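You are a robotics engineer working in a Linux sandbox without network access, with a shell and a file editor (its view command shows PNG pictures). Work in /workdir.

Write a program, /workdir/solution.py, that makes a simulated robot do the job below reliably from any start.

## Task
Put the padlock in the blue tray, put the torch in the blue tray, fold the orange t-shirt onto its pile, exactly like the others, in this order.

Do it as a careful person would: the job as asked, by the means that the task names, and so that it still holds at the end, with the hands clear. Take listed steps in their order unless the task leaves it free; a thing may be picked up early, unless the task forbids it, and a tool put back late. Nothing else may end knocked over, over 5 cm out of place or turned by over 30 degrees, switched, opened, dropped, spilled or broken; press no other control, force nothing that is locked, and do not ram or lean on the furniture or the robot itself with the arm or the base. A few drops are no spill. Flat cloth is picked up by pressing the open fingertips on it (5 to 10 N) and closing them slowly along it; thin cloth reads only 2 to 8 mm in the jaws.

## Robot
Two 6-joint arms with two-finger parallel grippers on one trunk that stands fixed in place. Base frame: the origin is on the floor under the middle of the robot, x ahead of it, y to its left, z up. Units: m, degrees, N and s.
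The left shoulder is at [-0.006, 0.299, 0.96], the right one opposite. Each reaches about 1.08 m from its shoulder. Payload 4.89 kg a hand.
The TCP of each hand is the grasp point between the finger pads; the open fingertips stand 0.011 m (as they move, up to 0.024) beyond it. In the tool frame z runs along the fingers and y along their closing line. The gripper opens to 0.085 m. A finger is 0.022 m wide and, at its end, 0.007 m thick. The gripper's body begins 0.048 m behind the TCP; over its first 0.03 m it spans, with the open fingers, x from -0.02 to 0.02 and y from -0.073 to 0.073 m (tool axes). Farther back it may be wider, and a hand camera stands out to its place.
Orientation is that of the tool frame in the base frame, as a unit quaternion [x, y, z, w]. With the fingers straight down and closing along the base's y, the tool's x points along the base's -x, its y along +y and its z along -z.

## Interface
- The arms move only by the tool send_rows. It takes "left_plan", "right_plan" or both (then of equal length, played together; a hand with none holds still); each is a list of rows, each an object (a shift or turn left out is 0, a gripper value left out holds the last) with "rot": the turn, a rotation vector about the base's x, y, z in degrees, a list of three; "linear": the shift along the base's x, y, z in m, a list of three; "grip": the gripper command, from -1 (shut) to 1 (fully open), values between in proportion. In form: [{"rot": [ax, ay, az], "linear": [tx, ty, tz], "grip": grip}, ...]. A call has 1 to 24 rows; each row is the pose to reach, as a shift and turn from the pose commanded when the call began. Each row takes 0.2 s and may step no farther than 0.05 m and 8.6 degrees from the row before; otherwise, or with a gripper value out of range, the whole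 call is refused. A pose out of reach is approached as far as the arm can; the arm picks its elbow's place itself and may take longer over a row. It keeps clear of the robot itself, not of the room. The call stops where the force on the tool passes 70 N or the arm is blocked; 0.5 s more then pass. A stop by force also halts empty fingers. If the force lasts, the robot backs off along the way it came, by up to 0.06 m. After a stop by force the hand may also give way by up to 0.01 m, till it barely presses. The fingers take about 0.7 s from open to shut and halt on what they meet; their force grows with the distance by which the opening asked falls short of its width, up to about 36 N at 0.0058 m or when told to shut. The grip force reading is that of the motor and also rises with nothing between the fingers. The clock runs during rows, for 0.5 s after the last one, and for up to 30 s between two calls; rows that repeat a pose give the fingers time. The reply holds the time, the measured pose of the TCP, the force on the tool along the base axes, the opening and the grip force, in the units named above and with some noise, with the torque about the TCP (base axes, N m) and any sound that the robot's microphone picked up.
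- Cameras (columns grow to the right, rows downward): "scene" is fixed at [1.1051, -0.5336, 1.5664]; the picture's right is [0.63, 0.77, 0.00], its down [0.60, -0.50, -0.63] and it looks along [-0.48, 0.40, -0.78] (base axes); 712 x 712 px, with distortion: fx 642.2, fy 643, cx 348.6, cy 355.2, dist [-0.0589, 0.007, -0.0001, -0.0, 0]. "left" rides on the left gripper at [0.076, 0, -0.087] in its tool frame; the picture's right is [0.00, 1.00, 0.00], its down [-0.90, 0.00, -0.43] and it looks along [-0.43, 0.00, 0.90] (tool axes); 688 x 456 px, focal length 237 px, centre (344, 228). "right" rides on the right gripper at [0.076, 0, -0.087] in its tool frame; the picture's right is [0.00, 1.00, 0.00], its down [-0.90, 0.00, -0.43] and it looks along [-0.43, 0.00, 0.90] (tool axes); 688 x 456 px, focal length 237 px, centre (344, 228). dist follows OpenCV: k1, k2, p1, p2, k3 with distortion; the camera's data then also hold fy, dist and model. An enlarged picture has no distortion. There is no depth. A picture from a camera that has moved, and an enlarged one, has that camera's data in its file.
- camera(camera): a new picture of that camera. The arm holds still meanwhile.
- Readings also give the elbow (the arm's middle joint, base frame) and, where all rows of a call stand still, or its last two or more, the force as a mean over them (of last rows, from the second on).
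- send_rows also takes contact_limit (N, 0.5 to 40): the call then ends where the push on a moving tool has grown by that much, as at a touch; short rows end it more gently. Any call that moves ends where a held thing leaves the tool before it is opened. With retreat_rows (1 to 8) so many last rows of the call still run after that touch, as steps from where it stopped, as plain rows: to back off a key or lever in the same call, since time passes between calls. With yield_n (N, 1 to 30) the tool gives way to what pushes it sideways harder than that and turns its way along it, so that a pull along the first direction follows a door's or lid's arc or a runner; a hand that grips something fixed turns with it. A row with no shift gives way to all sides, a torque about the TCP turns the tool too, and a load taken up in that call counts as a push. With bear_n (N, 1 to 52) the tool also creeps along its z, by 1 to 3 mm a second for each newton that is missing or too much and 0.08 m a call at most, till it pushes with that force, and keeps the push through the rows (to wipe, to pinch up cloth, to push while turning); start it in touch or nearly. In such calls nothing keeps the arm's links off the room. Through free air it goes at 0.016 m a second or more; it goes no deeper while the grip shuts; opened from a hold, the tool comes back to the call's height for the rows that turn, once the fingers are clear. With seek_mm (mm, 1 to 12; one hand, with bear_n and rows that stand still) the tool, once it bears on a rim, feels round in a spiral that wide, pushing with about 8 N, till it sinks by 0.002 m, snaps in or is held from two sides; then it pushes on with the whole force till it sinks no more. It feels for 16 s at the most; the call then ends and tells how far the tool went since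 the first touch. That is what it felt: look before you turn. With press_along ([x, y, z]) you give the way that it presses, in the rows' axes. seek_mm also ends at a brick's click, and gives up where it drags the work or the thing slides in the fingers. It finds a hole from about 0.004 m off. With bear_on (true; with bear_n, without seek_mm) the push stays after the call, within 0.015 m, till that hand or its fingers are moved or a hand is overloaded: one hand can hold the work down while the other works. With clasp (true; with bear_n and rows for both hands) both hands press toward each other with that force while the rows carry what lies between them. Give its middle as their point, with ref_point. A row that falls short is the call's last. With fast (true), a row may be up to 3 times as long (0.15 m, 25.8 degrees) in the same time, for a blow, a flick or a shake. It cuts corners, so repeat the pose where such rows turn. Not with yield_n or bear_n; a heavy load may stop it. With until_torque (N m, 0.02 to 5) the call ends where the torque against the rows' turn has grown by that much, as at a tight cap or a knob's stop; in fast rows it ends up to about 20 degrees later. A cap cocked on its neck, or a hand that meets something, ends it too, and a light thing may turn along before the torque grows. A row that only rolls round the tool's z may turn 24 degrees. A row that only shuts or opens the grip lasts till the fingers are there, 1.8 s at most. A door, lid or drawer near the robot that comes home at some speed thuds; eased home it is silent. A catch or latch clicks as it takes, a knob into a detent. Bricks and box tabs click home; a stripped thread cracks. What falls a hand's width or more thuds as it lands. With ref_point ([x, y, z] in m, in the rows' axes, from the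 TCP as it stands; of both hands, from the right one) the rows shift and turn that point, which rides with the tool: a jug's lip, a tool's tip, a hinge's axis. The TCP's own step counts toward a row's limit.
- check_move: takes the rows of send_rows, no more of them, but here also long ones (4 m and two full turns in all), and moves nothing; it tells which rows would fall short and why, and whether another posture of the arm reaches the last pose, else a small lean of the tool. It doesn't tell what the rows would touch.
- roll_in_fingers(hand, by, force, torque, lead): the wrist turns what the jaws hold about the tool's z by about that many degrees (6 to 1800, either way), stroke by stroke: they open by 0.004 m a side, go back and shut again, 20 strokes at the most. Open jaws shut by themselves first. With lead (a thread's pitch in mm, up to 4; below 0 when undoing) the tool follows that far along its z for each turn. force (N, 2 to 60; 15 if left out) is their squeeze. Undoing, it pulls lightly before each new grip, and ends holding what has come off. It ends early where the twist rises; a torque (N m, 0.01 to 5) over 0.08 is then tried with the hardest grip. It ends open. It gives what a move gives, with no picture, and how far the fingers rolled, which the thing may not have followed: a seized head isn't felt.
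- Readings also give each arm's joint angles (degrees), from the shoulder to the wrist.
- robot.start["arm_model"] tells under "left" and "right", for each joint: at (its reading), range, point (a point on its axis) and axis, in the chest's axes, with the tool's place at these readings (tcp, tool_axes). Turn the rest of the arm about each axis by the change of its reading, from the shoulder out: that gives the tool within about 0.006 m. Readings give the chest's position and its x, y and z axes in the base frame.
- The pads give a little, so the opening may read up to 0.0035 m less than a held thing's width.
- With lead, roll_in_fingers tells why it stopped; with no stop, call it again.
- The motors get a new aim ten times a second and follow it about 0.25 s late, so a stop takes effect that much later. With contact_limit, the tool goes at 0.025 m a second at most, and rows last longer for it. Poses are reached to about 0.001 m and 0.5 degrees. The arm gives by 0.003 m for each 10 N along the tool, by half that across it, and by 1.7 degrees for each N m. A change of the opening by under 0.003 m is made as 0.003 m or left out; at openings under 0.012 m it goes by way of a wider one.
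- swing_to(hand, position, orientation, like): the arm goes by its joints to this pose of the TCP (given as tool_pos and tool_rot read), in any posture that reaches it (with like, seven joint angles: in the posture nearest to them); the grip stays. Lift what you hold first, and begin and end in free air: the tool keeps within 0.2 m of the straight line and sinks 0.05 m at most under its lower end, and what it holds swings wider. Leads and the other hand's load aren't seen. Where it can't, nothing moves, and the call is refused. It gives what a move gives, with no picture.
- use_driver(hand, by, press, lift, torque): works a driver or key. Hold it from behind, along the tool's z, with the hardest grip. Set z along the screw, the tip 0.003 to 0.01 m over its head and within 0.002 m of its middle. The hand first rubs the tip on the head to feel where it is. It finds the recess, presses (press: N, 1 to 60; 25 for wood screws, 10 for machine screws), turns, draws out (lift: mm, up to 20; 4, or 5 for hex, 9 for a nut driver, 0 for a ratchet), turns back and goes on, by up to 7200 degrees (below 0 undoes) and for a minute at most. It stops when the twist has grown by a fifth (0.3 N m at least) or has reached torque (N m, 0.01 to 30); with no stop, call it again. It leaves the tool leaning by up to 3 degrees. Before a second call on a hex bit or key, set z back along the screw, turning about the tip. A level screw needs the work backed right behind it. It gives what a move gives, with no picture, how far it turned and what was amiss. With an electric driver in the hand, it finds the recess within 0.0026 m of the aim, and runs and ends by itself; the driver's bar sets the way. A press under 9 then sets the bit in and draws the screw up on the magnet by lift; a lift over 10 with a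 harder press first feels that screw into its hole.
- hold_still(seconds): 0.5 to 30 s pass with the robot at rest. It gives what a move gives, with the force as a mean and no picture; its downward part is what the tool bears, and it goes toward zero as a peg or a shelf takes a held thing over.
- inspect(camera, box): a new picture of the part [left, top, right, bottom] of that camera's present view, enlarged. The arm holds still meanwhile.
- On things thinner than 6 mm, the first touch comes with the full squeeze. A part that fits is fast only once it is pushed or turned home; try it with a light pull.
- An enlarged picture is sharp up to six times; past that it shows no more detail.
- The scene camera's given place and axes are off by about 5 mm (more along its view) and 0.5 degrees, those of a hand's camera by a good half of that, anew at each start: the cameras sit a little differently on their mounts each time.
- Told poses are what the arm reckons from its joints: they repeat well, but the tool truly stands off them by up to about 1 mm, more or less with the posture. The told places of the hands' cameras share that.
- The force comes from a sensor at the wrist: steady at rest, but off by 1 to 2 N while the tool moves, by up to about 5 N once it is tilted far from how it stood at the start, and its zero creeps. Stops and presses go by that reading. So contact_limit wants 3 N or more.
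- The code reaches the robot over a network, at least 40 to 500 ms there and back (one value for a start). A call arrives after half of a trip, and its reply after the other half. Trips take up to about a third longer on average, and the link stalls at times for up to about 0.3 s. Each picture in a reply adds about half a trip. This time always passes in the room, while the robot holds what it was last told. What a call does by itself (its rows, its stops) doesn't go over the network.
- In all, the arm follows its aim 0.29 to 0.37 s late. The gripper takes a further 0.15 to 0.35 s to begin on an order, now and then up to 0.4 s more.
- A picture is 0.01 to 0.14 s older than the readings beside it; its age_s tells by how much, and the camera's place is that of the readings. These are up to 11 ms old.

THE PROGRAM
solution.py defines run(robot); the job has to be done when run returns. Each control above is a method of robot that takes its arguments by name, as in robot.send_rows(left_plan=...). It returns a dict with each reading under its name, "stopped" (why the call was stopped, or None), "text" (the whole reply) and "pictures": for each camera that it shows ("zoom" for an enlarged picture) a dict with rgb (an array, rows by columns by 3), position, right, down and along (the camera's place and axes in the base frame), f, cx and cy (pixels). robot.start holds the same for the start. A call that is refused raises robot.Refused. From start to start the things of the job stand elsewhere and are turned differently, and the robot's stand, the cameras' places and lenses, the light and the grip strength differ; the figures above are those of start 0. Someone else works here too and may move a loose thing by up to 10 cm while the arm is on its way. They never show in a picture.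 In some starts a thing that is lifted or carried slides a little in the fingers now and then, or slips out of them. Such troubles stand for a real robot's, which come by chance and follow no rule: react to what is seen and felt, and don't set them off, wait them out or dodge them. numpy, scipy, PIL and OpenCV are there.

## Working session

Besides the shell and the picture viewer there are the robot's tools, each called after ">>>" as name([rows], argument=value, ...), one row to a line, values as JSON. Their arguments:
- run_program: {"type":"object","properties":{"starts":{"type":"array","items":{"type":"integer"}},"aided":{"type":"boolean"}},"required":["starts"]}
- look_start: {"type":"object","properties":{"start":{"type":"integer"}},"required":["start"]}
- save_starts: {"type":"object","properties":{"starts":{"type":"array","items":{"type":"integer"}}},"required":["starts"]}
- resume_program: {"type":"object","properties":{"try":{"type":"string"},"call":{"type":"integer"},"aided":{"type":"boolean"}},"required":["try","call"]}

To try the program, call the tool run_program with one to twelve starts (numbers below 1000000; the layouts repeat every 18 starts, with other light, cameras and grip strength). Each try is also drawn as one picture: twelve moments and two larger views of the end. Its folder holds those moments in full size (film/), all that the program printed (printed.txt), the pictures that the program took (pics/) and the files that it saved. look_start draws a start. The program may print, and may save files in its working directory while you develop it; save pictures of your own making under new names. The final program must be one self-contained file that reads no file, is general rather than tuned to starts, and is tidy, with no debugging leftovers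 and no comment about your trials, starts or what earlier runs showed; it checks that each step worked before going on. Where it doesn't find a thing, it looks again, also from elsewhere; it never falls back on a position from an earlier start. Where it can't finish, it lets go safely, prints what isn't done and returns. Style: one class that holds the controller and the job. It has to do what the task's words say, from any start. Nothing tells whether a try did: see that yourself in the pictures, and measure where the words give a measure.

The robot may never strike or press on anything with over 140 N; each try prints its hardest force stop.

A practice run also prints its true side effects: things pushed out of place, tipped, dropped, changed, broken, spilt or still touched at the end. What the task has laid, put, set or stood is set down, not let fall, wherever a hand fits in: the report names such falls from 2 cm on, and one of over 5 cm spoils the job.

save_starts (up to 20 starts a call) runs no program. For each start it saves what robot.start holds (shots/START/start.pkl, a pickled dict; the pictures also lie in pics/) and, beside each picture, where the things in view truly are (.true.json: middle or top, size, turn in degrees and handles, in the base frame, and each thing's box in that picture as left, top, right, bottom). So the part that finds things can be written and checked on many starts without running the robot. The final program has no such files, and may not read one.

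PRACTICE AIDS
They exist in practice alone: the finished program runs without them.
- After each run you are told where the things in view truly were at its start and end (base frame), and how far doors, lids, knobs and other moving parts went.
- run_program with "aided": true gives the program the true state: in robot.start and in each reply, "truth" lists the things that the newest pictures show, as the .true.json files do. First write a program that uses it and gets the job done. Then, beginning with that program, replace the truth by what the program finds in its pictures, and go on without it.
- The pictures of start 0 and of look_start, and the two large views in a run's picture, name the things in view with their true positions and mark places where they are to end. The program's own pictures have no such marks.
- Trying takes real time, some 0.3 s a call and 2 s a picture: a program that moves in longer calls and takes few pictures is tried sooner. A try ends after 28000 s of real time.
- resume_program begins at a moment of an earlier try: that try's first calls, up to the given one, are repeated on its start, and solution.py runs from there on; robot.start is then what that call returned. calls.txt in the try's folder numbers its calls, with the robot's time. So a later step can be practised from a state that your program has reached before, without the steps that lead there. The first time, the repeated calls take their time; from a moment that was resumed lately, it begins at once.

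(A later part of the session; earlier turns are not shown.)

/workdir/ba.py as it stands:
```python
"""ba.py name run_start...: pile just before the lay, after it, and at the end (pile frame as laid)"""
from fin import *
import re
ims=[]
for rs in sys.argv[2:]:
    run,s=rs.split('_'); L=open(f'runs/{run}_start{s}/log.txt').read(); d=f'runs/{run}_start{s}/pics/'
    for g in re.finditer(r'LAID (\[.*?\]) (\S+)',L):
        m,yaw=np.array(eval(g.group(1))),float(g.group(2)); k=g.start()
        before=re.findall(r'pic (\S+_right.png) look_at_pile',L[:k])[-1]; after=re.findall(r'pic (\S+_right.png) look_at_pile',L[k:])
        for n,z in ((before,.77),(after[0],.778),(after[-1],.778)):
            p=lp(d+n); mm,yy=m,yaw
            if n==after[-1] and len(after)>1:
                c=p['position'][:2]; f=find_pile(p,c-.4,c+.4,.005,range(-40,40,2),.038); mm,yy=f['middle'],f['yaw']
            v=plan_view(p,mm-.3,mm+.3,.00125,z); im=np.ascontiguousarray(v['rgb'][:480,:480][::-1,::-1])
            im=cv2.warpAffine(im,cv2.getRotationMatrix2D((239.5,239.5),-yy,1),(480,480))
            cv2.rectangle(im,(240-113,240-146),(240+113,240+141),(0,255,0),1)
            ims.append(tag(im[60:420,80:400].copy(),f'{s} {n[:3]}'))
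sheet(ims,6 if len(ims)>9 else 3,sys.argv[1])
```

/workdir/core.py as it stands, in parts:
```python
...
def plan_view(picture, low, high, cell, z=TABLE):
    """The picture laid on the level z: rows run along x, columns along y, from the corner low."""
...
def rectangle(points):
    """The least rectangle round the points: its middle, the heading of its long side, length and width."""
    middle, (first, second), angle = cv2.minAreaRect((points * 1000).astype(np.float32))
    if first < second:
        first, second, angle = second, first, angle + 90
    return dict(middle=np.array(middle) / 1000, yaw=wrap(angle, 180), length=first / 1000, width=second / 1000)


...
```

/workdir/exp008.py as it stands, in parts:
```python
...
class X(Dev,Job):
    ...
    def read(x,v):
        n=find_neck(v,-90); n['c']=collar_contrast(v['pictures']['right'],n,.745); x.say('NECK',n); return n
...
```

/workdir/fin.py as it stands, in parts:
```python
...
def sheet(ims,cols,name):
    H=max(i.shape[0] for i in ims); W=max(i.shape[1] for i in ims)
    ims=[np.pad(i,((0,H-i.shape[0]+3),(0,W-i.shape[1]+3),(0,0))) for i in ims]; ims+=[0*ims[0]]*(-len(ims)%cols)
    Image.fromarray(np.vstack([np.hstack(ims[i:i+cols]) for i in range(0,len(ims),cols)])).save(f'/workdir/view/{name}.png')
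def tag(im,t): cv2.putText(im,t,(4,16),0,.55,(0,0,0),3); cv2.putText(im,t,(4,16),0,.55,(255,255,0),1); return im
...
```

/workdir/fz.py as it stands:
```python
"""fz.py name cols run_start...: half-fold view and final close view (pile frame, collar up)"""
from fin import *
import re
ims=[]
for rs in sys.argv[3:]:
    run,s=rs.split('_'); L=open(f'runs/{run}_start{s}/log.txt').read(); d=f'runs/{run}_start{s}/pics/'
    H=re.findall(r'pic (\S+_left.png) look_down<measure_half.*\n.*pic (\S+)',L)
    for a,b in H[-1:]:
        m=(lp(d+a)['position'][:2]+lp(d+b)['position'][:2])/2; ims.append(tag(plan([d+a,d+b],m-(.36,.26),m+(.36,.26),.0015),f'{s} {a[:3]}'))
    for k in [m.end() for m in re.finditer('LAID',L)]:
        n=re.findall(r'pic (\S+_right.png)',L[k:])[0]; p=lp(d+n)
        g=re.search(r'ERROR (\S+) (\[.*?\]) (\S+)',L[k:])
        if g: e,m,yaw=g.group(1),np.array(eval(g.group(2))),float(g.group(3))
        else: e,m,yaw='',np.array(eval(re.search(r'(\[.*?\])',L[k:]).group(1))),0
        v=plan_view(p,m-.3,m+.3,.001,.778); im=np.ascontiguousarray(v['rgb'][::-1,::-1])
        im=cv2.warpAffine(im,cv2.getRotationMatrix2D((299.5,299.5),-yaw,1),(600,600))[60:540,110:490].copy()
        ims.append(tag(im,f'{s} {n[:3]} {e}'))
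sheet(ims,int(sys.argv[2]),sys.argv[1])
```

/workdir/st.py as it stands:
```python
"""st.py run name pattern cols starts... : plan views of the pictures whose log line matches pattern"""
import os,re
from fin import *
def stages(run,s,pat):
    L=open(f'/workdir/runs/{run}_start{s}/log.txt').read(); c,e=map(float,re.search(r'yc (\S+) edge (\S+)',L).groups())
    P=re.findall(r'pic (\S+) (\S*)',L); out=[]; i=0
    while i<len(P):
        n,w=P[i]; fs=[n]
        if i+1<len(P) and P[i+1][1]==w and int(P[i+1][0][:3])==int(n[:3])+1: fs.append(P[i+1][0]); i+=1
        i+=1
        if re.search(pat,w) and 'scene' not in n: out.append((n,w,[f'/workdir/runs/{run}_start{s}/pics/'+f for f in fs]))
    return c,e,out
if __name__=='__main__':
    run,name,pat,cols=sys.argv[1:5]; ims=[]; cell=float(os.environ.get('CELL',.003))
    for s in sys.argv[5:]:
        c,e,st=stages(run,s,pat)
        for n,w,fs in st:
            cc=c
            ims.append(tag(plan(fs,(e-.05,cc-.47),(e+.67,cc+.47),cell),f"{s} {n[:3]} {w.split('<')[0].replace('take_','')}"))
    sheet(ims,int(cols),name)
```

View /workdir/view/fin20.png

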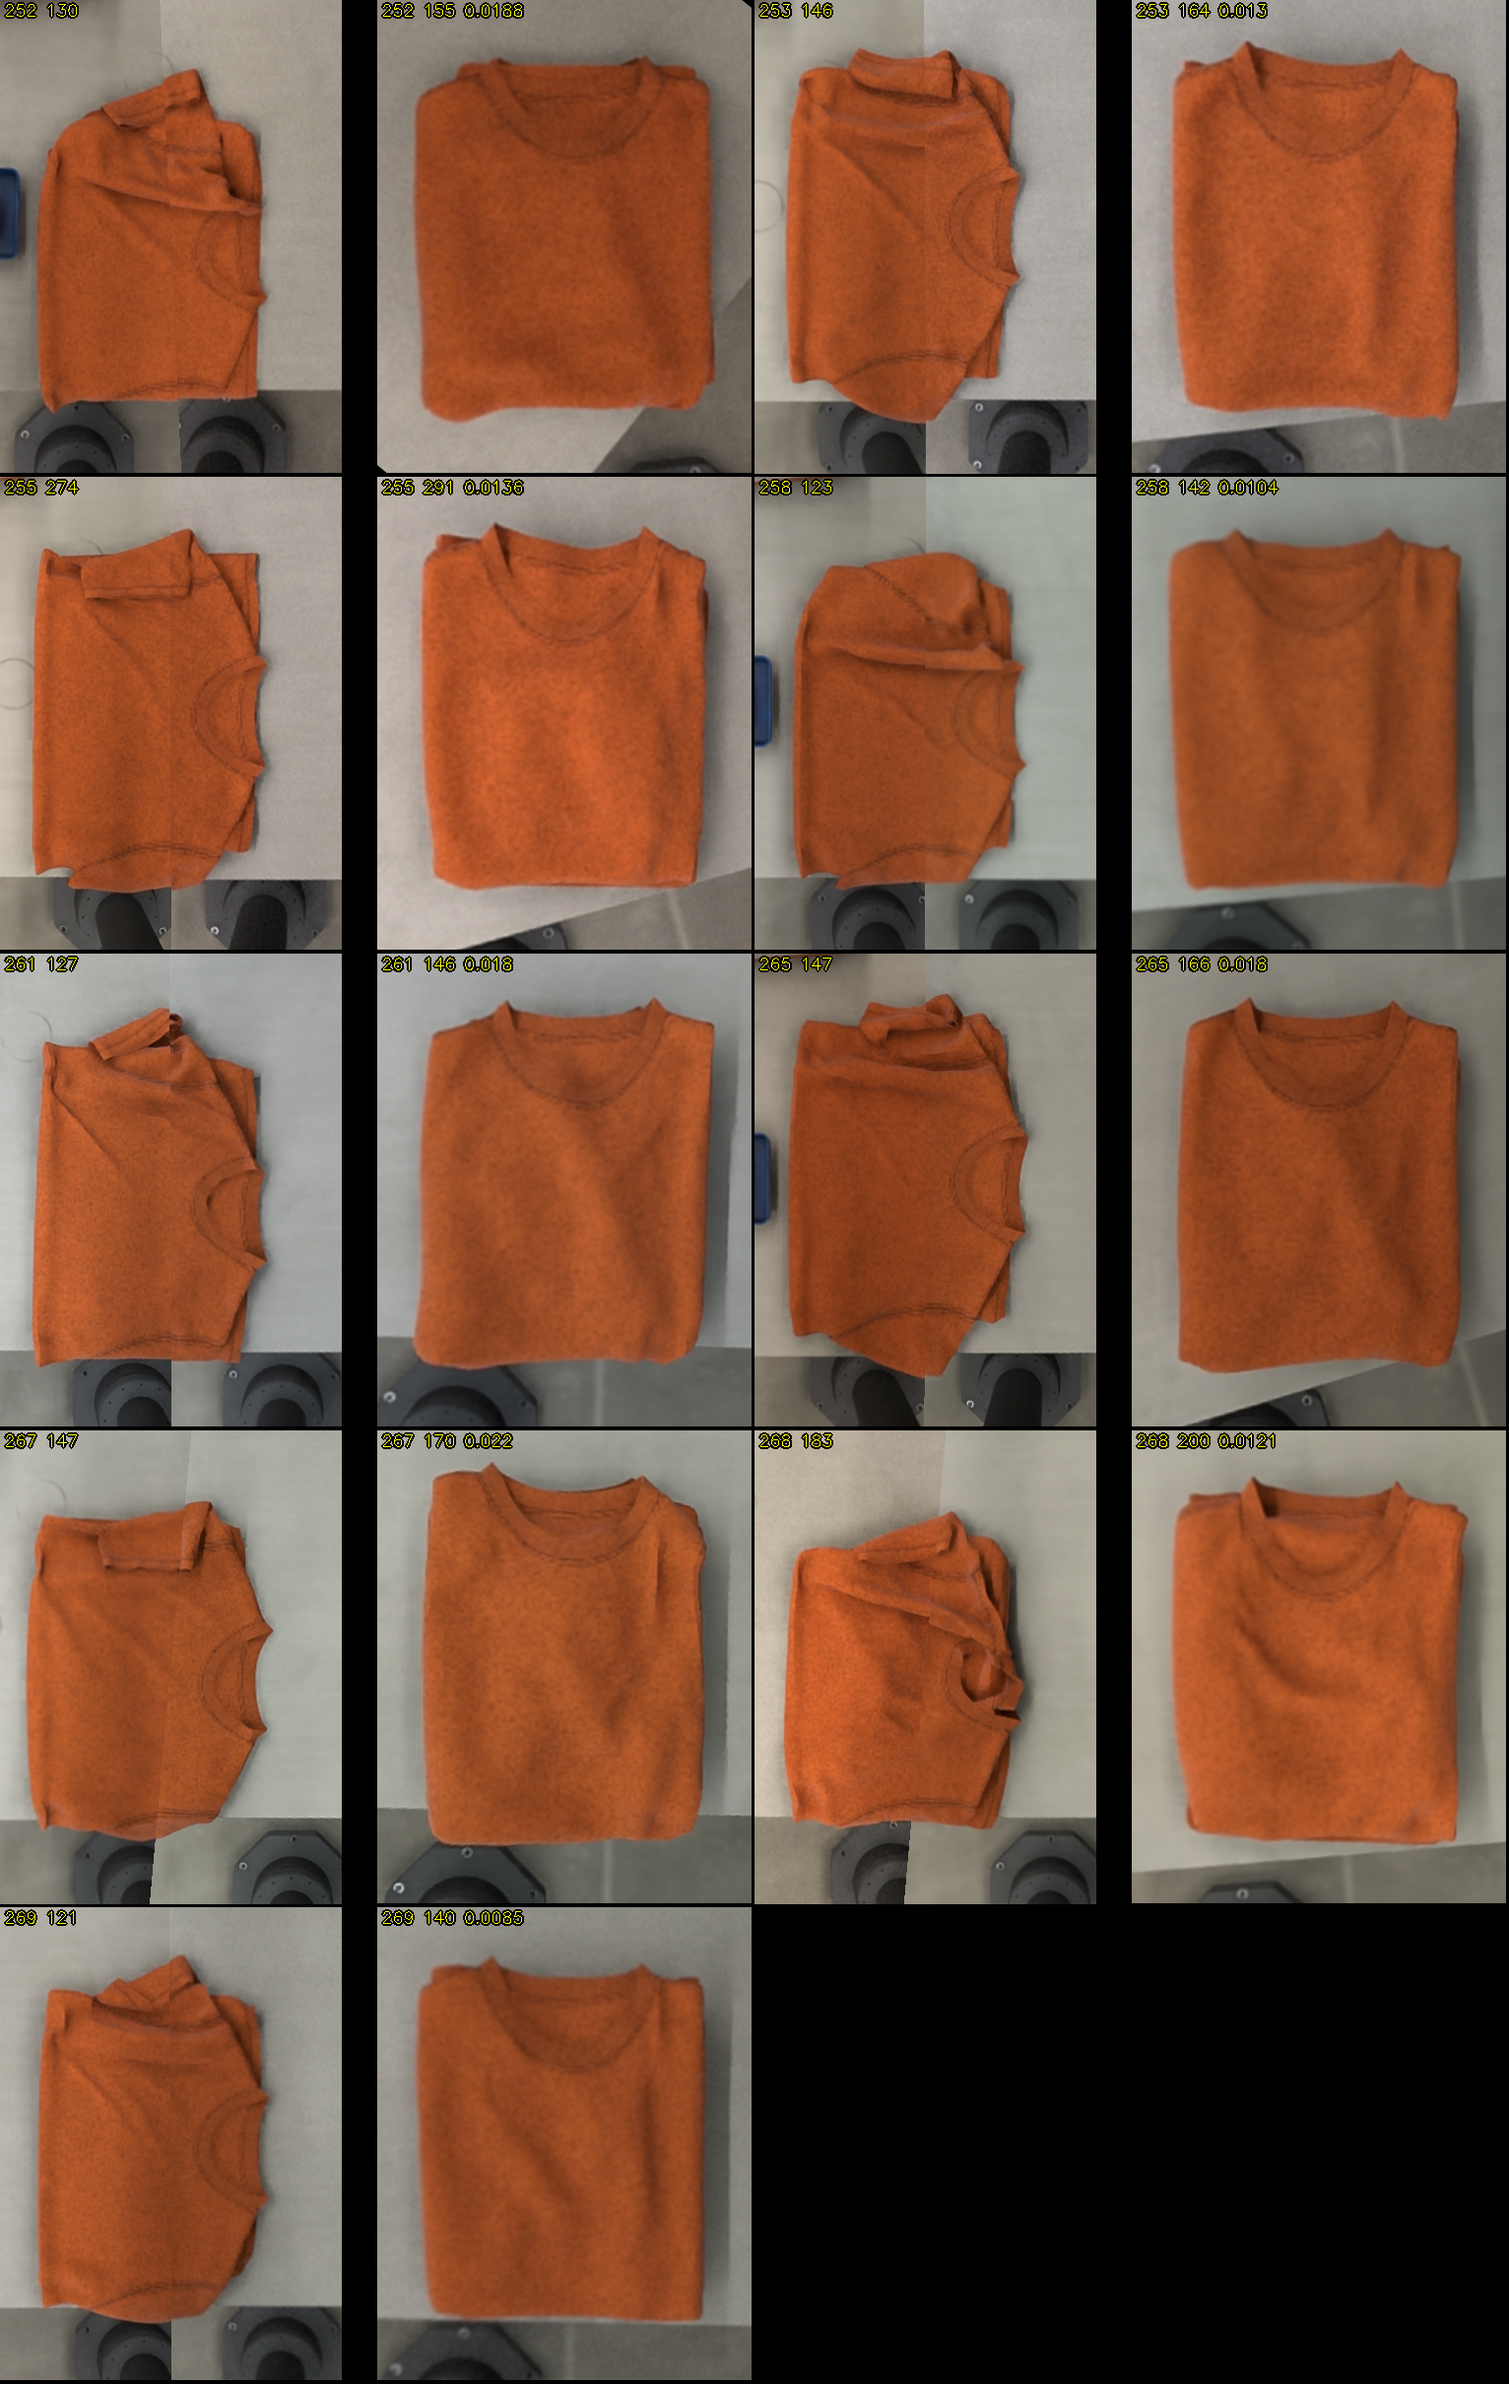

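```bash
cd /workdir; python3 fz.py bad20 4 020_263 020_266; python3 ev.py 020 252 253 258 261 265 267 268 269 | cut -c1-1200; grep -n "would meet\|blocked" runs/020_start*/log.txt | cut -c1-420 | awk -F: '!s[$1]++ || c++<6'
```

```text
252 tray@4 **the padlock did not come between the jaws** make_room@66 p077 heap@89 ends@99 p103 two@148 side@160 p112 two@170 side@181 p121 fold_in_half@188 measure_half@203 HALF [0.8154, -0.2031] -90.3 0.022 0.3509 move_pile@209 fold_line@235 lay_on_pile@240 fold_error@255 ERROR 0.0188 [0.7900000000000003, -0.4749999999999998] -51.0 put_down@258 put_back@261 move_pile@263 put_back@291 

253 tray@5 make_room@61 move_pile@82 p070 heap@98 ends@109 p095 two@158 shoulder@170 side@194 p112 two@204 side@215 p121 two@225 side@235 p129 two@245 side@255 p138 fold_in_half@262 measure_half@276 HALF [0.7688, -0.0157] -90.0 0.0297 0.3557 move_pile@284 fold_line@300 lay_on_pile@306 fold_error@321 ERROR 0.013 [0.7025000000000002, -0.33749999999999974] -6.5 put_down@325 put_back@327 move_pile@331 put_back@351 

258 tray@5 make_room@56 p061 heap@79 ends@89 p087 two@136 side@147 p096 two@157 side@166 p105 fold_in_half@174 !!'left hand out of reach, : row 1 (row 1: the arm would meet the other arm; short by 0.006 m and 1.0  **a pinch missed the shirt** put_down@179 make_room@181 p115 fold_in_half@188 measure_half@202 HALF [0.7965, -0.061] -90.5 0.0232 0.3554 move_pile@208 !!'stopped in row 2 (right hand): the held thing left the tool;  fold_line@225 lay_on_pile@231 fold_error@247 ERROR 0.0104 [0.7525000000000004, -0.3074999999999997] -5.5 put_down@250 put_back@253 move_pile@255 put_back@285 

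261 tray@4 **the torch did not come between the jaws** make_room@71 move_pile@89 p085 heap@103 ends@111 p109 two@155 side@164 p118 fold_in_half@171 measure_half@185 HALF [0.775, 0.0175] -92.1 0.0173 0.3506 move_pile@191 !!'stopped in row 2 (right hand): the held thing left the tool;  fold_line@206 lay_on_pile@212 fold_error@228 ERROR 0.018 [0.7200000000000001, -0.2849999999999997] 2.0 put_down@231 put_back@233 move_pile@237 put_back@253 

265 tray@6 **the torch has been moved** make_room@62 move_pile@80 p079 heap@94 ends@102 p104 two@149 side@159 p113 two@168 side@180 p122 two@189 side@200 p131 two@209 side@219 p139 fold_in_half@225 measure_half@239 HALF [0.7146, -0.0565] -90.9 0.0289 0.3614 move_pile@245 fold_line@259 lay_on_pile@265 fold_error@280 ERROR 0.018 [0.6575000000000002, -0.38999999999999974] -16.5 put_down@282 put_back@284 move_pile@287 put_back@320 

267 tray@6 make_room@51 p061 heap@71 ends@82 p085 ends@132 p106 two@169 shoulder@180 side@202 p122 two@211 side@220 p131 two@230 side@239 p139 fold_in_half@245 measure_half@260 HALF [0.8069, 0.0315] -90.0 0.0264 0.375 move_pile@266 fold_line@280 lay_on_pile@300 fold_error@314 ERROR 0.022 [0.7650000000000002, -0.2599999999999997] 1.0 put_down@317 put_back@319 move_pile@321 put_back@337 

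268 tray@7 make_room@60 move_pile@79 p069 heap@95 ends@104 p094 ends@160 p115 two@200 shoulder@211 side@235 p131 ends@251 p150 two@297 side@309 p159 two@320 side@330 p167 two@341 side@351 p175 fold_in_half@358 !!'left hand out of reach, : row 1 (row 1: the arm would meet the other arm; short by 0.003 m and 1.0  measure_half@372 HALF [0.8214, 0.048] -91.5 0.0188 0.3529 move_pile@379 fold_line@395 lay_on_pile@401 fold_error@415 ERROR 0.0121 [0.8100000000000003, -0.2724999999999997] -4.5 put_down@419 put_back@422 move_pile@424 put_back@440 

269 tray@6 make_room@53 move_pile@70 p069 heap@85 ends@95 p094 two@140 side@150 p103 two@159 side@169 p112 fold_in_half@175 measure_half@190 HALF [0.7926, 0.013] -90.6 0.0299 0.3505 move_pile@196 fold_line@212 lay_on_pile@217 fold_error@231 ERROR 0.0085 [0.7500000000000002, -0.2724999999999998] 1.0 put_down@234 put_back@237 move_pile@240 put_back@256 

runs/020_start255/log.txt:82:     !! ['left hand out of reach, approached as far as the arm can: row 11 (row 11: the arm would meet the other arm; short by 0.016 m and 8.0 degrees)', 'right hand out of reach, approached as far as the arm can: row 11 (row 11: the arm would meet the other arm; short by 0.021 m and 2.0 degrees)']
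runs/020_start255/log.txt:89:     !! ['left hand out of reach, approached as far as the arm can: row 11 (row 11: the arm would meet the other arm; short by 0.016 m and 8.0 degrees)', 'right hand out of reach, approached as far as the arm can: row 11 (row 11: the arm would meet the other arm; short by 0.021 m and 2.0 degrees)']
runs/020_start256/log.txt:105:     !! ['left hand out of reach, approached as far as the arm can: row 1 (row 1: the arm would meet the other arm; short by 0.009 m and 2.0 degrees)']
runs/020_start256/log.txt:117:     !! ['left hand out of reach, approached as far as the arm can: row 1 (row 1: the arm would meet the other arm; short by 0.009 m and 2.0 degrees)']
runs/020_start256/log.txt:129:     !! ['left hand out of reach, approached as far as the arm can: row 1 (row 1: the arm would meet the other arm; short by 0.01 m and 2.0 degrees)']
runs/020_start256/log.txt:141:     !! ['left hand out of reach, approached as far as the arm can: row 1 (row 1: the arm would meet the other arm; short by 0.009 m and 2.0 degrees)']
runs/020_start256/log.txt:153:     !! ['left hand out of reach, approached as far as the arm can: row 1 (row 1: the arm would meet the other arm; short by 0.009 m and 2.0 degrees)']
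runs/020_start256/log.txt:165:     !! ['left hand out of reach, approached as far as the arm can: row 1 (row 1: the arm would meet the other arm; short by 0.009 m and 2.0 degrees)']
runs/020_start258/log.txt:92:     !! ['left hand out of reach, approached as far as the arm can: row 1 (row 1: the arm would meet the other arm; short by 0.006 m and 1.0 degrees)']
runs/020_start266/log.txt:99:     !! ['left hand out of reach, approached as far as the arm can: row 1 (row 1: the arm would meet the other arm; short by 0.02 m and 4.0 degrees)']
runs/020_start268/log.txt:156:     !! ['left hand out of reach, approached as far as the arm can: row 1 (row 1: the arm would meet the other arm; short by 0.003 m and 1.0 degrees)']
```

View /workdir/view/bad20.png

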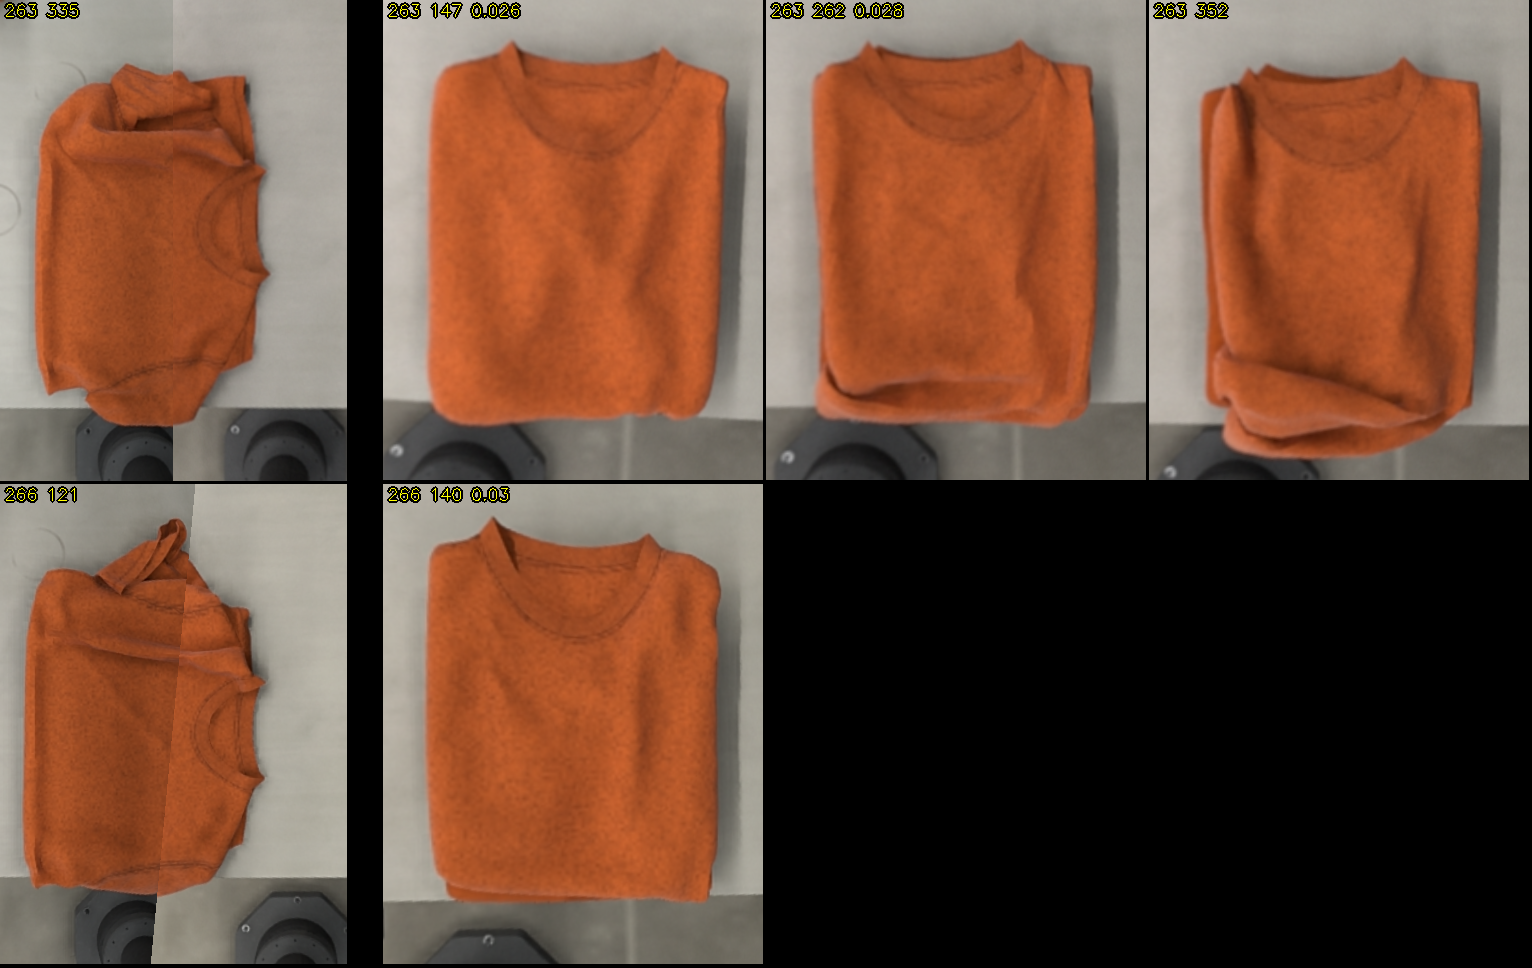

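```bash
cd /workdir; python3 ba.py ba20 020_263 020_266 020_267 020_261; sed -n 98,110p runs/020_start256/log.txt | cut -c1-330; echo; sed -n 88,102p runs/020_start258/log.txt | cut -c1-330; echo; sed -n 95,104p runs/020_start266/log.txt | cut -c1-330; echo;  sed -n 78,84p runs/020_start255/log.txt | cut -c1-330; cat fake.py
```

```text
     !! ["stopped in row 1 (left hand): the force on the tool changed by as much as was asked; the commanded pose now lies on the row's line, as far along as the tool got"]
[ 2147] t=224.9 haul<haul_pair<lay_by_side<lay_again n=16 | l [1.017, 0.161, 0.786] F[0.9, 0.8, -0.8] w3.7 | r [1.022, -0.372, 0.789] F[-0.3, 0.8, 1.1] w3.7
[ 2182] t=228.8 let_go<look_down<spread<fold_onto_pile n=11 | l [0.8, 0.146, 1.123] F[0.3, -0.1, -0.2] w85.3 | r [0.801, -0.36, 1.123] F[-0.2, 0.8, 1.0] w85.3
   pic 123_left.png look_down<spread<fold_onto_pile<fold_shirt
   pic 124_right.png look_down<spread<fold_onto_pile<fold_shirt
[ 2190] t=232.8 fold_in_half<fold_onto_pile<fold_shirt n=6 | l [0.927, -0.087, 0.883] F[1.4, 1.9, -0.9] w85.3 | r [0.602, -0.137, 0.881] F[-0.2, 0.5, 1.0] w85.3
[ 2192] t=234.8 pinch<fold_in_half<fold_onto_pile<fold_shirt n=10 | l [0.927, -0.123, 0.821] F[1.9, 1.6, -0.8] w45.2 | r [0.602, -0.096, 0.812] F[-0.3, 0.0, 0.9] w45.2
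     !! ['left hand out of reach, approached as far as the arm can: row 1 (row 1: the arm would meet the other arm; short by 0.009 m and 2.0 degrees)']
SETBACK a pinch missed the shirt
[ 2198] t=238.7 let_go<put_down<fold_shirt n=14 | l [0.499, 0.55, 1.2] F[1.5, 0.1, -0.6] w85.3 | r [0.5, -0.55, 1.2] F[0.5, 0.3, 0.2] w85.3
[ 2201] t=241.4 look_at_pile<make_room<make_room<fold_shirt n=7 | r [0.847, -0.73, 1.101] F[-0.1, 0.1, 0.2] w85.3
   pic 130_right.png look_at_pile<make_room<make_room<fold_shirt
yc -0.10649998474121092 edge 0.5500000000000002 -0.6039999847412109 0.30350001525878906

   pic 105_left.png look_down<spread<fold_onto_pile<fold_shirt
   pic 106_right.png look_down<spread<fold_onto_pile<fold_shirt
[ 1699] t=173.6 fold_in_half<fold_onto_pile<fold_shirt n=6 | l [0.925, -0.094, 0.882] F[0.2, -0.6, -2.2] w85.2 | r [0.595, -0.149, 0.881] F[-0.2, -0.3, 0.3] w85.2
[ 1701] t=175.3 pinch<fold_in_half<fold_onto_pile<fold_shirt n=10 | l [0.924, -0.131, 0.819] F[1.3, -0.8, -3.6] w45.2 | r [0.596, -0.11, 0.811] F[-0.4, 0.2, 0.1] w45.2
     !! ['left hand out of reach, approached as far as the arm can: row 1 (row 1: the arm would meet the other arm; short by 0.006 m and 1.0 degrees)']
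SETBACK a pinch missed the shirt
[ 1705] t=179.0 let_go<put_down<fold_shirt n=14 | l [0.5, 0.549, 1.2] F[0.3, -0.9, -1.1] w85.2 | r [0.5, -0.55, 1.2] F[-0.4, 0.6, 0.2] w85.2
[ 1707] t=181.2 look_at_pile<make_room<make_room<fold_shirt n=6 | r [0.832, -0.715, 1.102] F[-0.6, 0.1, 1.0] w84.8
   pic 112_right.png look_at_pile<make_room<make_room<fold_shirt
yc -0.10449996948242185 edge 0.5525000000000002 -0.6247164036743142 0.3055000305175781
PILE [0.8425, -0.7850000000000001] -7.0
[ 1713] t=185.2 let_go<look_down<spread<fold_onto_pile n=13 | l [0.803, 0.149, 1.123] F[-0.1, -0.7, -0.3] w85.2 | r [0.802, -0.357, 1.124] F[-0.1, -0.2, -0.7] w85.2
   pic 115_left.png look_down<spread<fold_onto_pile<fold_shirt
   pic 116_right.png look_down<spread<fold_onto_pile<fold_shirt
[ 1719] t=188.1 fold_in_half<fold_onto_pile<fold_shirt n=6 | l [0.927, -0.093, 0.883] F[0.6, -0.9, -2.7] w85.2 | r [0.596, -0.15, 0.881] F[-0.2, 0.1, -0.5] w84.8

   pic 113_right.png look_down<spread<fold_onto_pile<fold_shirt
[ 1576] t=183.9 fold_in_half<fold_onto_pile<fold_shirt n=6 | l [1.018, 0.094, 0.885] F[0.5, 0.8, -1.3] w85.1 | r [0.667, 0.078, 0.88] F[-0.4, 0.1, 0.2] w85.1
[ 1622] t=187.3 pinch<fold_in_half<fold_onto_pile<fold_shirt n=10 | l [1.02, 0.054, 0.769] F[0.6, 0.1, 3.8] w4.4 | r [0.67, 0.118, 0.766] F[0.2, -0.3, 3.4] w4.0
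[ 1648] t=188.6 haul<guide<fold_in_half<fold_onto_pile n=11 | l [1.013, 0.058, 0.794] F[1.1, 0.0, -1.1] w3.6 | r [0.669, 0.119, 0.822] F[1.0, 0.2, -1.0] w3.6
     !! ['left hand out of reach, approached as far as the arm can: row 1 (row 1: the arm would meet the other arm; short by 0.02 m and 4.0 degrees)']
[ 1741] t=193.6 haul<guide<fold_in_half<fold_onto_pile n=20 | l [0.981, 0.36, 0.779] F[0.2, -0.4, -0.1] w3.6 | r [0.615, 0.349, 0.775] F[-0.3, -1.7, 1.1] w3.6
[ 1766] t=197.3 let_go<look_down<measure_half<measure_half n=11 | l [0.85, 0.428, 1.123] F[0.3, 0.2, -0.5] w85.1 | r [0.814, -0.093, 1.121] F[-1.0, 0.3, 0.4] w85.1
   pic 121_left.png look_down<measure_half<measure_half<fold_onto_pile
   pic 122_right.png look_down<measure_half<measure_half<fold_onto_pile
HALF [0.8184, 0.0465] -90.7 0.031 0.3652

[  990] t=134.7 let_go<look_down<spread<fold_onto_pile n=12 | l [0.705, 0.248, 1.124] F[-0.5, 0.1, -0.9] w85.2 | r [0.705, -0.258, 1.123] F[-0.1, 0.0, -0.1] w85.2
   pic 093_left.png look_down<spread<fold_onto_pile<fold_shirt
   pic 094_right.png look_down<spread<fold_onto_pile<fold_shirt
[  998] t=139.6 pinch<take_two<lay_again<spread n=20 | l [0.944, 0.327, 0.824] F[0.1, 0.4, 0.1] w45.1 | r [0.495, 0.172, 0.823] F[0.0, -0.3, 0.4] w45.1
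     !! ['left hand out of reach, approached as far as the arm can: row 11 (row 11: the arm would meet the other arm; short by 0.016 m and 8.0 degrees)', 'right hand out of reach, approached as far as the arm can: row 11 (row 11: the arm would meet the other arm; short by 0.021 m and 2.0 degrees)']
SETBACK a pinch missed the shirt
[ 1005] t=144.1 let_go<put_down<spread<fold_onto_pile n=14 | l [0.501, 0.549, 1.2] F[0.3, -1.2, 0.2] w85.2 | r [0.5, -0.55, 1.2] F[-1.7, -0.6, 0.2] w85.2
"""kinematic dry run of motion plans: no physics"""
import sys; sys.path.insert(0,'/workdir')
from core import *
class Fake:
    def __init__(s):
        s.p={'left':np.array([.5,.55,1.2]),'right':np.array([.5,-.55,1.2])}; s.R={h:turned(0,10) for h in HANDS}; s.w={h:OPEN for h in HANDS}; s.t=0; s.warn=[]; s.start=s.state(); s.minclear=9
    def state(s):
        o={'stopped':None,'text':'','time_s':s.t}
        for h in HANDS: o.update({h+'_tool_pos':s.p[h].tolist(),h+'_tool_rot':s.R[h].as_quat().tolist(),h+'_gripper_width':max(s.w[h],.003),h+'_contact_force':[0,0,0]})
        return o
    def send_rows(s,**k):
        base={h:(s.p[h],s.R[h]) for h in HANDS}; n=max(len(k.get(h+'_plan',[])) for h in HANDS); assert n<=24
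        import traceback
        who=[f.name for f in traceback.extract_stack() if f.name not in('<module>','send','play','move','send_rows','travel','haul','haul_pair','pinch','guide')][-1]
        for i in range(n):
            for h in HANDS:
                if h+'_plan' not in k: continue
                r=k[h+'_plan'][i]; p=base[h][0]+r['linear']; R=Rot.from_rotvec(r['rot'],degrees=True)*base[h][1]; m=3 if k.get('fast') else 1
                assert np.linalg.norm(p-s.p[h])<=.05*m+1e-6 and np.degrees((R*s.R[h].inv()).magnitude())<=8.6*m,'step'
                s.p[h],s.R[h]=p,R
                if 'grip' in r: s.w[h]=(r['grip']+1)/2*OPEN
                if not reachable(h,p,R,2): s.warn.append((who,h,p.round(2).tolist(),None if joints(h,p,R) is None else joints(h,p,R).round().tolist()))
            c=clearance(s.p,s.R)
            if c<0.03: s.warn.append((who,'clear',round(c,3),s.p['left'].round(2).tolist(),s.p['right'].round(2).tolist()))
        s.t+=n*.2+.9
        return s.state()
def chain(h,p,R):
    q=joints(h,p,R)
    if q is None: return None
    side=SIDE[h]; sw=np.radians(-side*q[0]); o=np.array([np.cos(sw),np.sin(sw),0]); sd=np.array([-o[1],o[0],0]); l,e=np.radians(q[1:3])
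    sh=shoulder(h); el=sh+.425*(o*np.sin(l)+UP*np.cos(l)); w1=el+.392*(o*np.sin(l+e)+UP*np.cos(l+e)); a=R.apply(UP); w=p-.242*a
    w2=w1-side*.134*sd
    return [(sh-side*.137*sd,el-side*.137*sd,.06),(el-side*.137*sd,el,.06),(el,w1,.05),(w1,w2,.05),(w2,w,.05),(w,p-.06*a,.05),(p-.06*a,p+.02*a,.03),(p+R.apply([.076,0,-.087]),p+R.apply([.03,0,-.1]),.03)]
def clearance(P,R):
    A,B=chain('left',P['left'],R['left']),chain('right',P['right'],R['right'])
    if A is None or B is None: return 9
    t=np.linspace(0,1,8)[:,None]
    pa=np.vstack([a+(b-a)*t for a,b,r in A]); ra=np.repeat([r for *_,r in A],8); pb=np.vstack([a+(b-a)*t for a,b,r in B]); rb=np.repeat([r for *_,r in B],8)
    return (np.linalg.norm(pa[:,None]-pb[None],axis=2)-ra[:,None]-rb[None]).min()
LAY={3:(.45,.25,(.76,-.61),-10),5:(.45,.25,(.78,-.52),-5),7:(.5,.2,(.79,-.74),15),0:(.6,0.,(.84,-.91),10),1:(.5,.3,(.76,-.56),20),10:(.45,.3,(.78,-.46),-10),13:(.45,.15,(.78,-.68),-5),14:(.6,.4,(.95,-.4),5),15:(.6,.4,(.83,-.55),5),16:(.6,.5,(.92,-.39),-5),2:(.5,.2,(.75,-.74),15),4:(.55,.15,(.88,-.72),20),6:(.55,.15,(.83,-.78),-5),9:(.55,.4,(.82,-.4),15),8:(.45,.15,(.68,-.68),-5),17:(.55,.5,(.86,-.31),5),12:(.45,.45,(.73,-.52),20)}
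def setup(x,no):
    e,ty,pm,py=LAY[no]; x.edge=e; x.tray=dict(middle=np.array([e+.27,ty]),yaw=90.,length=.17,width=.13); x.pile=dict(middle=np.array(pm),yaw=float(py),length=.35,width=.28); x.end=ty+.345Traceback (most recent call last):
  File "/workdir/ba.py", line 13, in <module>
    c=p['position'][:2]; f=find_pile(p,c-.4,c+.4,.005,range(-40,40,2),.038); mm,yy=f['middle'],f['yaw']
                                                                                   ~^^^^^^^^^^
TypeError: 'NoneType' object is not subscriptable
```

```bash
cd /workdir; cat > ba2.py <<'E'
"""ba2.py name run_start...: half view, pile just before the lay and after it (pile frame before the lay)"""
from fin import *
import re
ims=[]
for rs in sys.argv[2:]:
    run,s=rs.split('_'); L=open(f'runs/{run}_start{s}/log.txt').read(); d=f'runs/{run}_start{s}/pics/'
    for g in re.finditer(r'LAID (\[.*?\]) (\S+)',L):
        m,yaw=np.array(eval(g.group(1))),float(g.group(2)); k=g.start()
        before=re.findall(r'pic (\S+_right.png) look_at_pile',L[:k])[-1]; after=re.findall(r'pic (\S+_right.png) look_at_pile',L[k:])
        H=re.findall(r'HALF (\[.*?\]) (\S+) (\S+) (\S+)',L[:k])[-1]
        for n,z in ((before,.776),(after[0],.783)):
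            p=lp(d+n); mm,yy=m,yaw
            v=plan_view(p,mm-.3,mm+.3,.00125,z); im=np.ascontiguousarray(v['rgb'][:480,:480][::-1,::-1])
            im=cv2.warpAffine(im,cv2.getRotationMatrix2D((239.5,239.5),-yy,1),(480,480))
            cv2.rectangle(im,(240-112,240-140),(240+112,240+140),(0,255,0),1)
            ims.append(tag(im[70:410,105:375].copy(),f'{s} {n[:3]} {H[3]}'))
sheet(ims,6,sys.argv[1])
E
python3 ba2.py ba20 020_263 020_266 020_267 020_261 020_265 020_252 020_253 020_268 020_269 020_258 020_255; head -5 runs/020_start256/calls.txt | cut -c1-300; ls runs/020_start256 runs/020_start256/pics | head -20; cat t4.py
```

```text
1 1.7 s send_rows
2 2.2 s camera
3 2.9 s camera
4 5.6 s send_rows
5 6.1 s camera
runs/020_start256:
calls.txt
film
film.png
log.txt
pics
printed.txt
solution.py

runs/020_start256/pics:
000_left.json
000_left.png
000_right.json
000_right.png
000_scene.json
000_scene.png
002_left.json
002_left.png
003_right.json
003_right.png
from fin import *
from st import stages
def job(run,s):
    x=Job.__new__(Job); L=open(f'/workdir/runs/{run}_start{s}/log.txt').read()
    m=re.search(r'yc (\S+) edge (\S+) (\S+) (\S+)',L); x.centre,x.edge,x.low,x.high=map(float,m.groups())
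    x.pile=find_pile(lp(f'/workdir/runs/{run}_start{s}/pics/003_right.png'),(0.4,-1.25),(1.25,0.2),0.005)
    return x,L
import re
if __name__=='__main__':
  for s in (1,2,3,4,5,8,9,10,12,13,14,16):
    x,L=job('008',s)
    for n,w,fs in stages('008',s,'take_hem')[2][:1]:
        v=x.cloth_view(lp(fs[0])); k=find_neck(v,135,35); print(s,'neck %.4f'%k['misfit'],k['yaw'],(on_shirt(k,.016,.092)-k['middle']).round(2),end=' | ')
    for n,w,fs in stages('008',s,'look_down')[2][:2]:
        v=x.cloth_view(*map(lp,fs)); k=find_flat_shirt(v); print(n[:3],k and (round(k['yaw']),lower_end(v['shirt']['outline'],k,[-.16,.16]).round(3),[side_of(v['shirt']['outline'],k,sd,[-.345]).round(3) for sd in(-1,1)],round(find_collar(lp(fs[1]),k,.025,.745)['contrast'],4)),end=' ')
    print()
```

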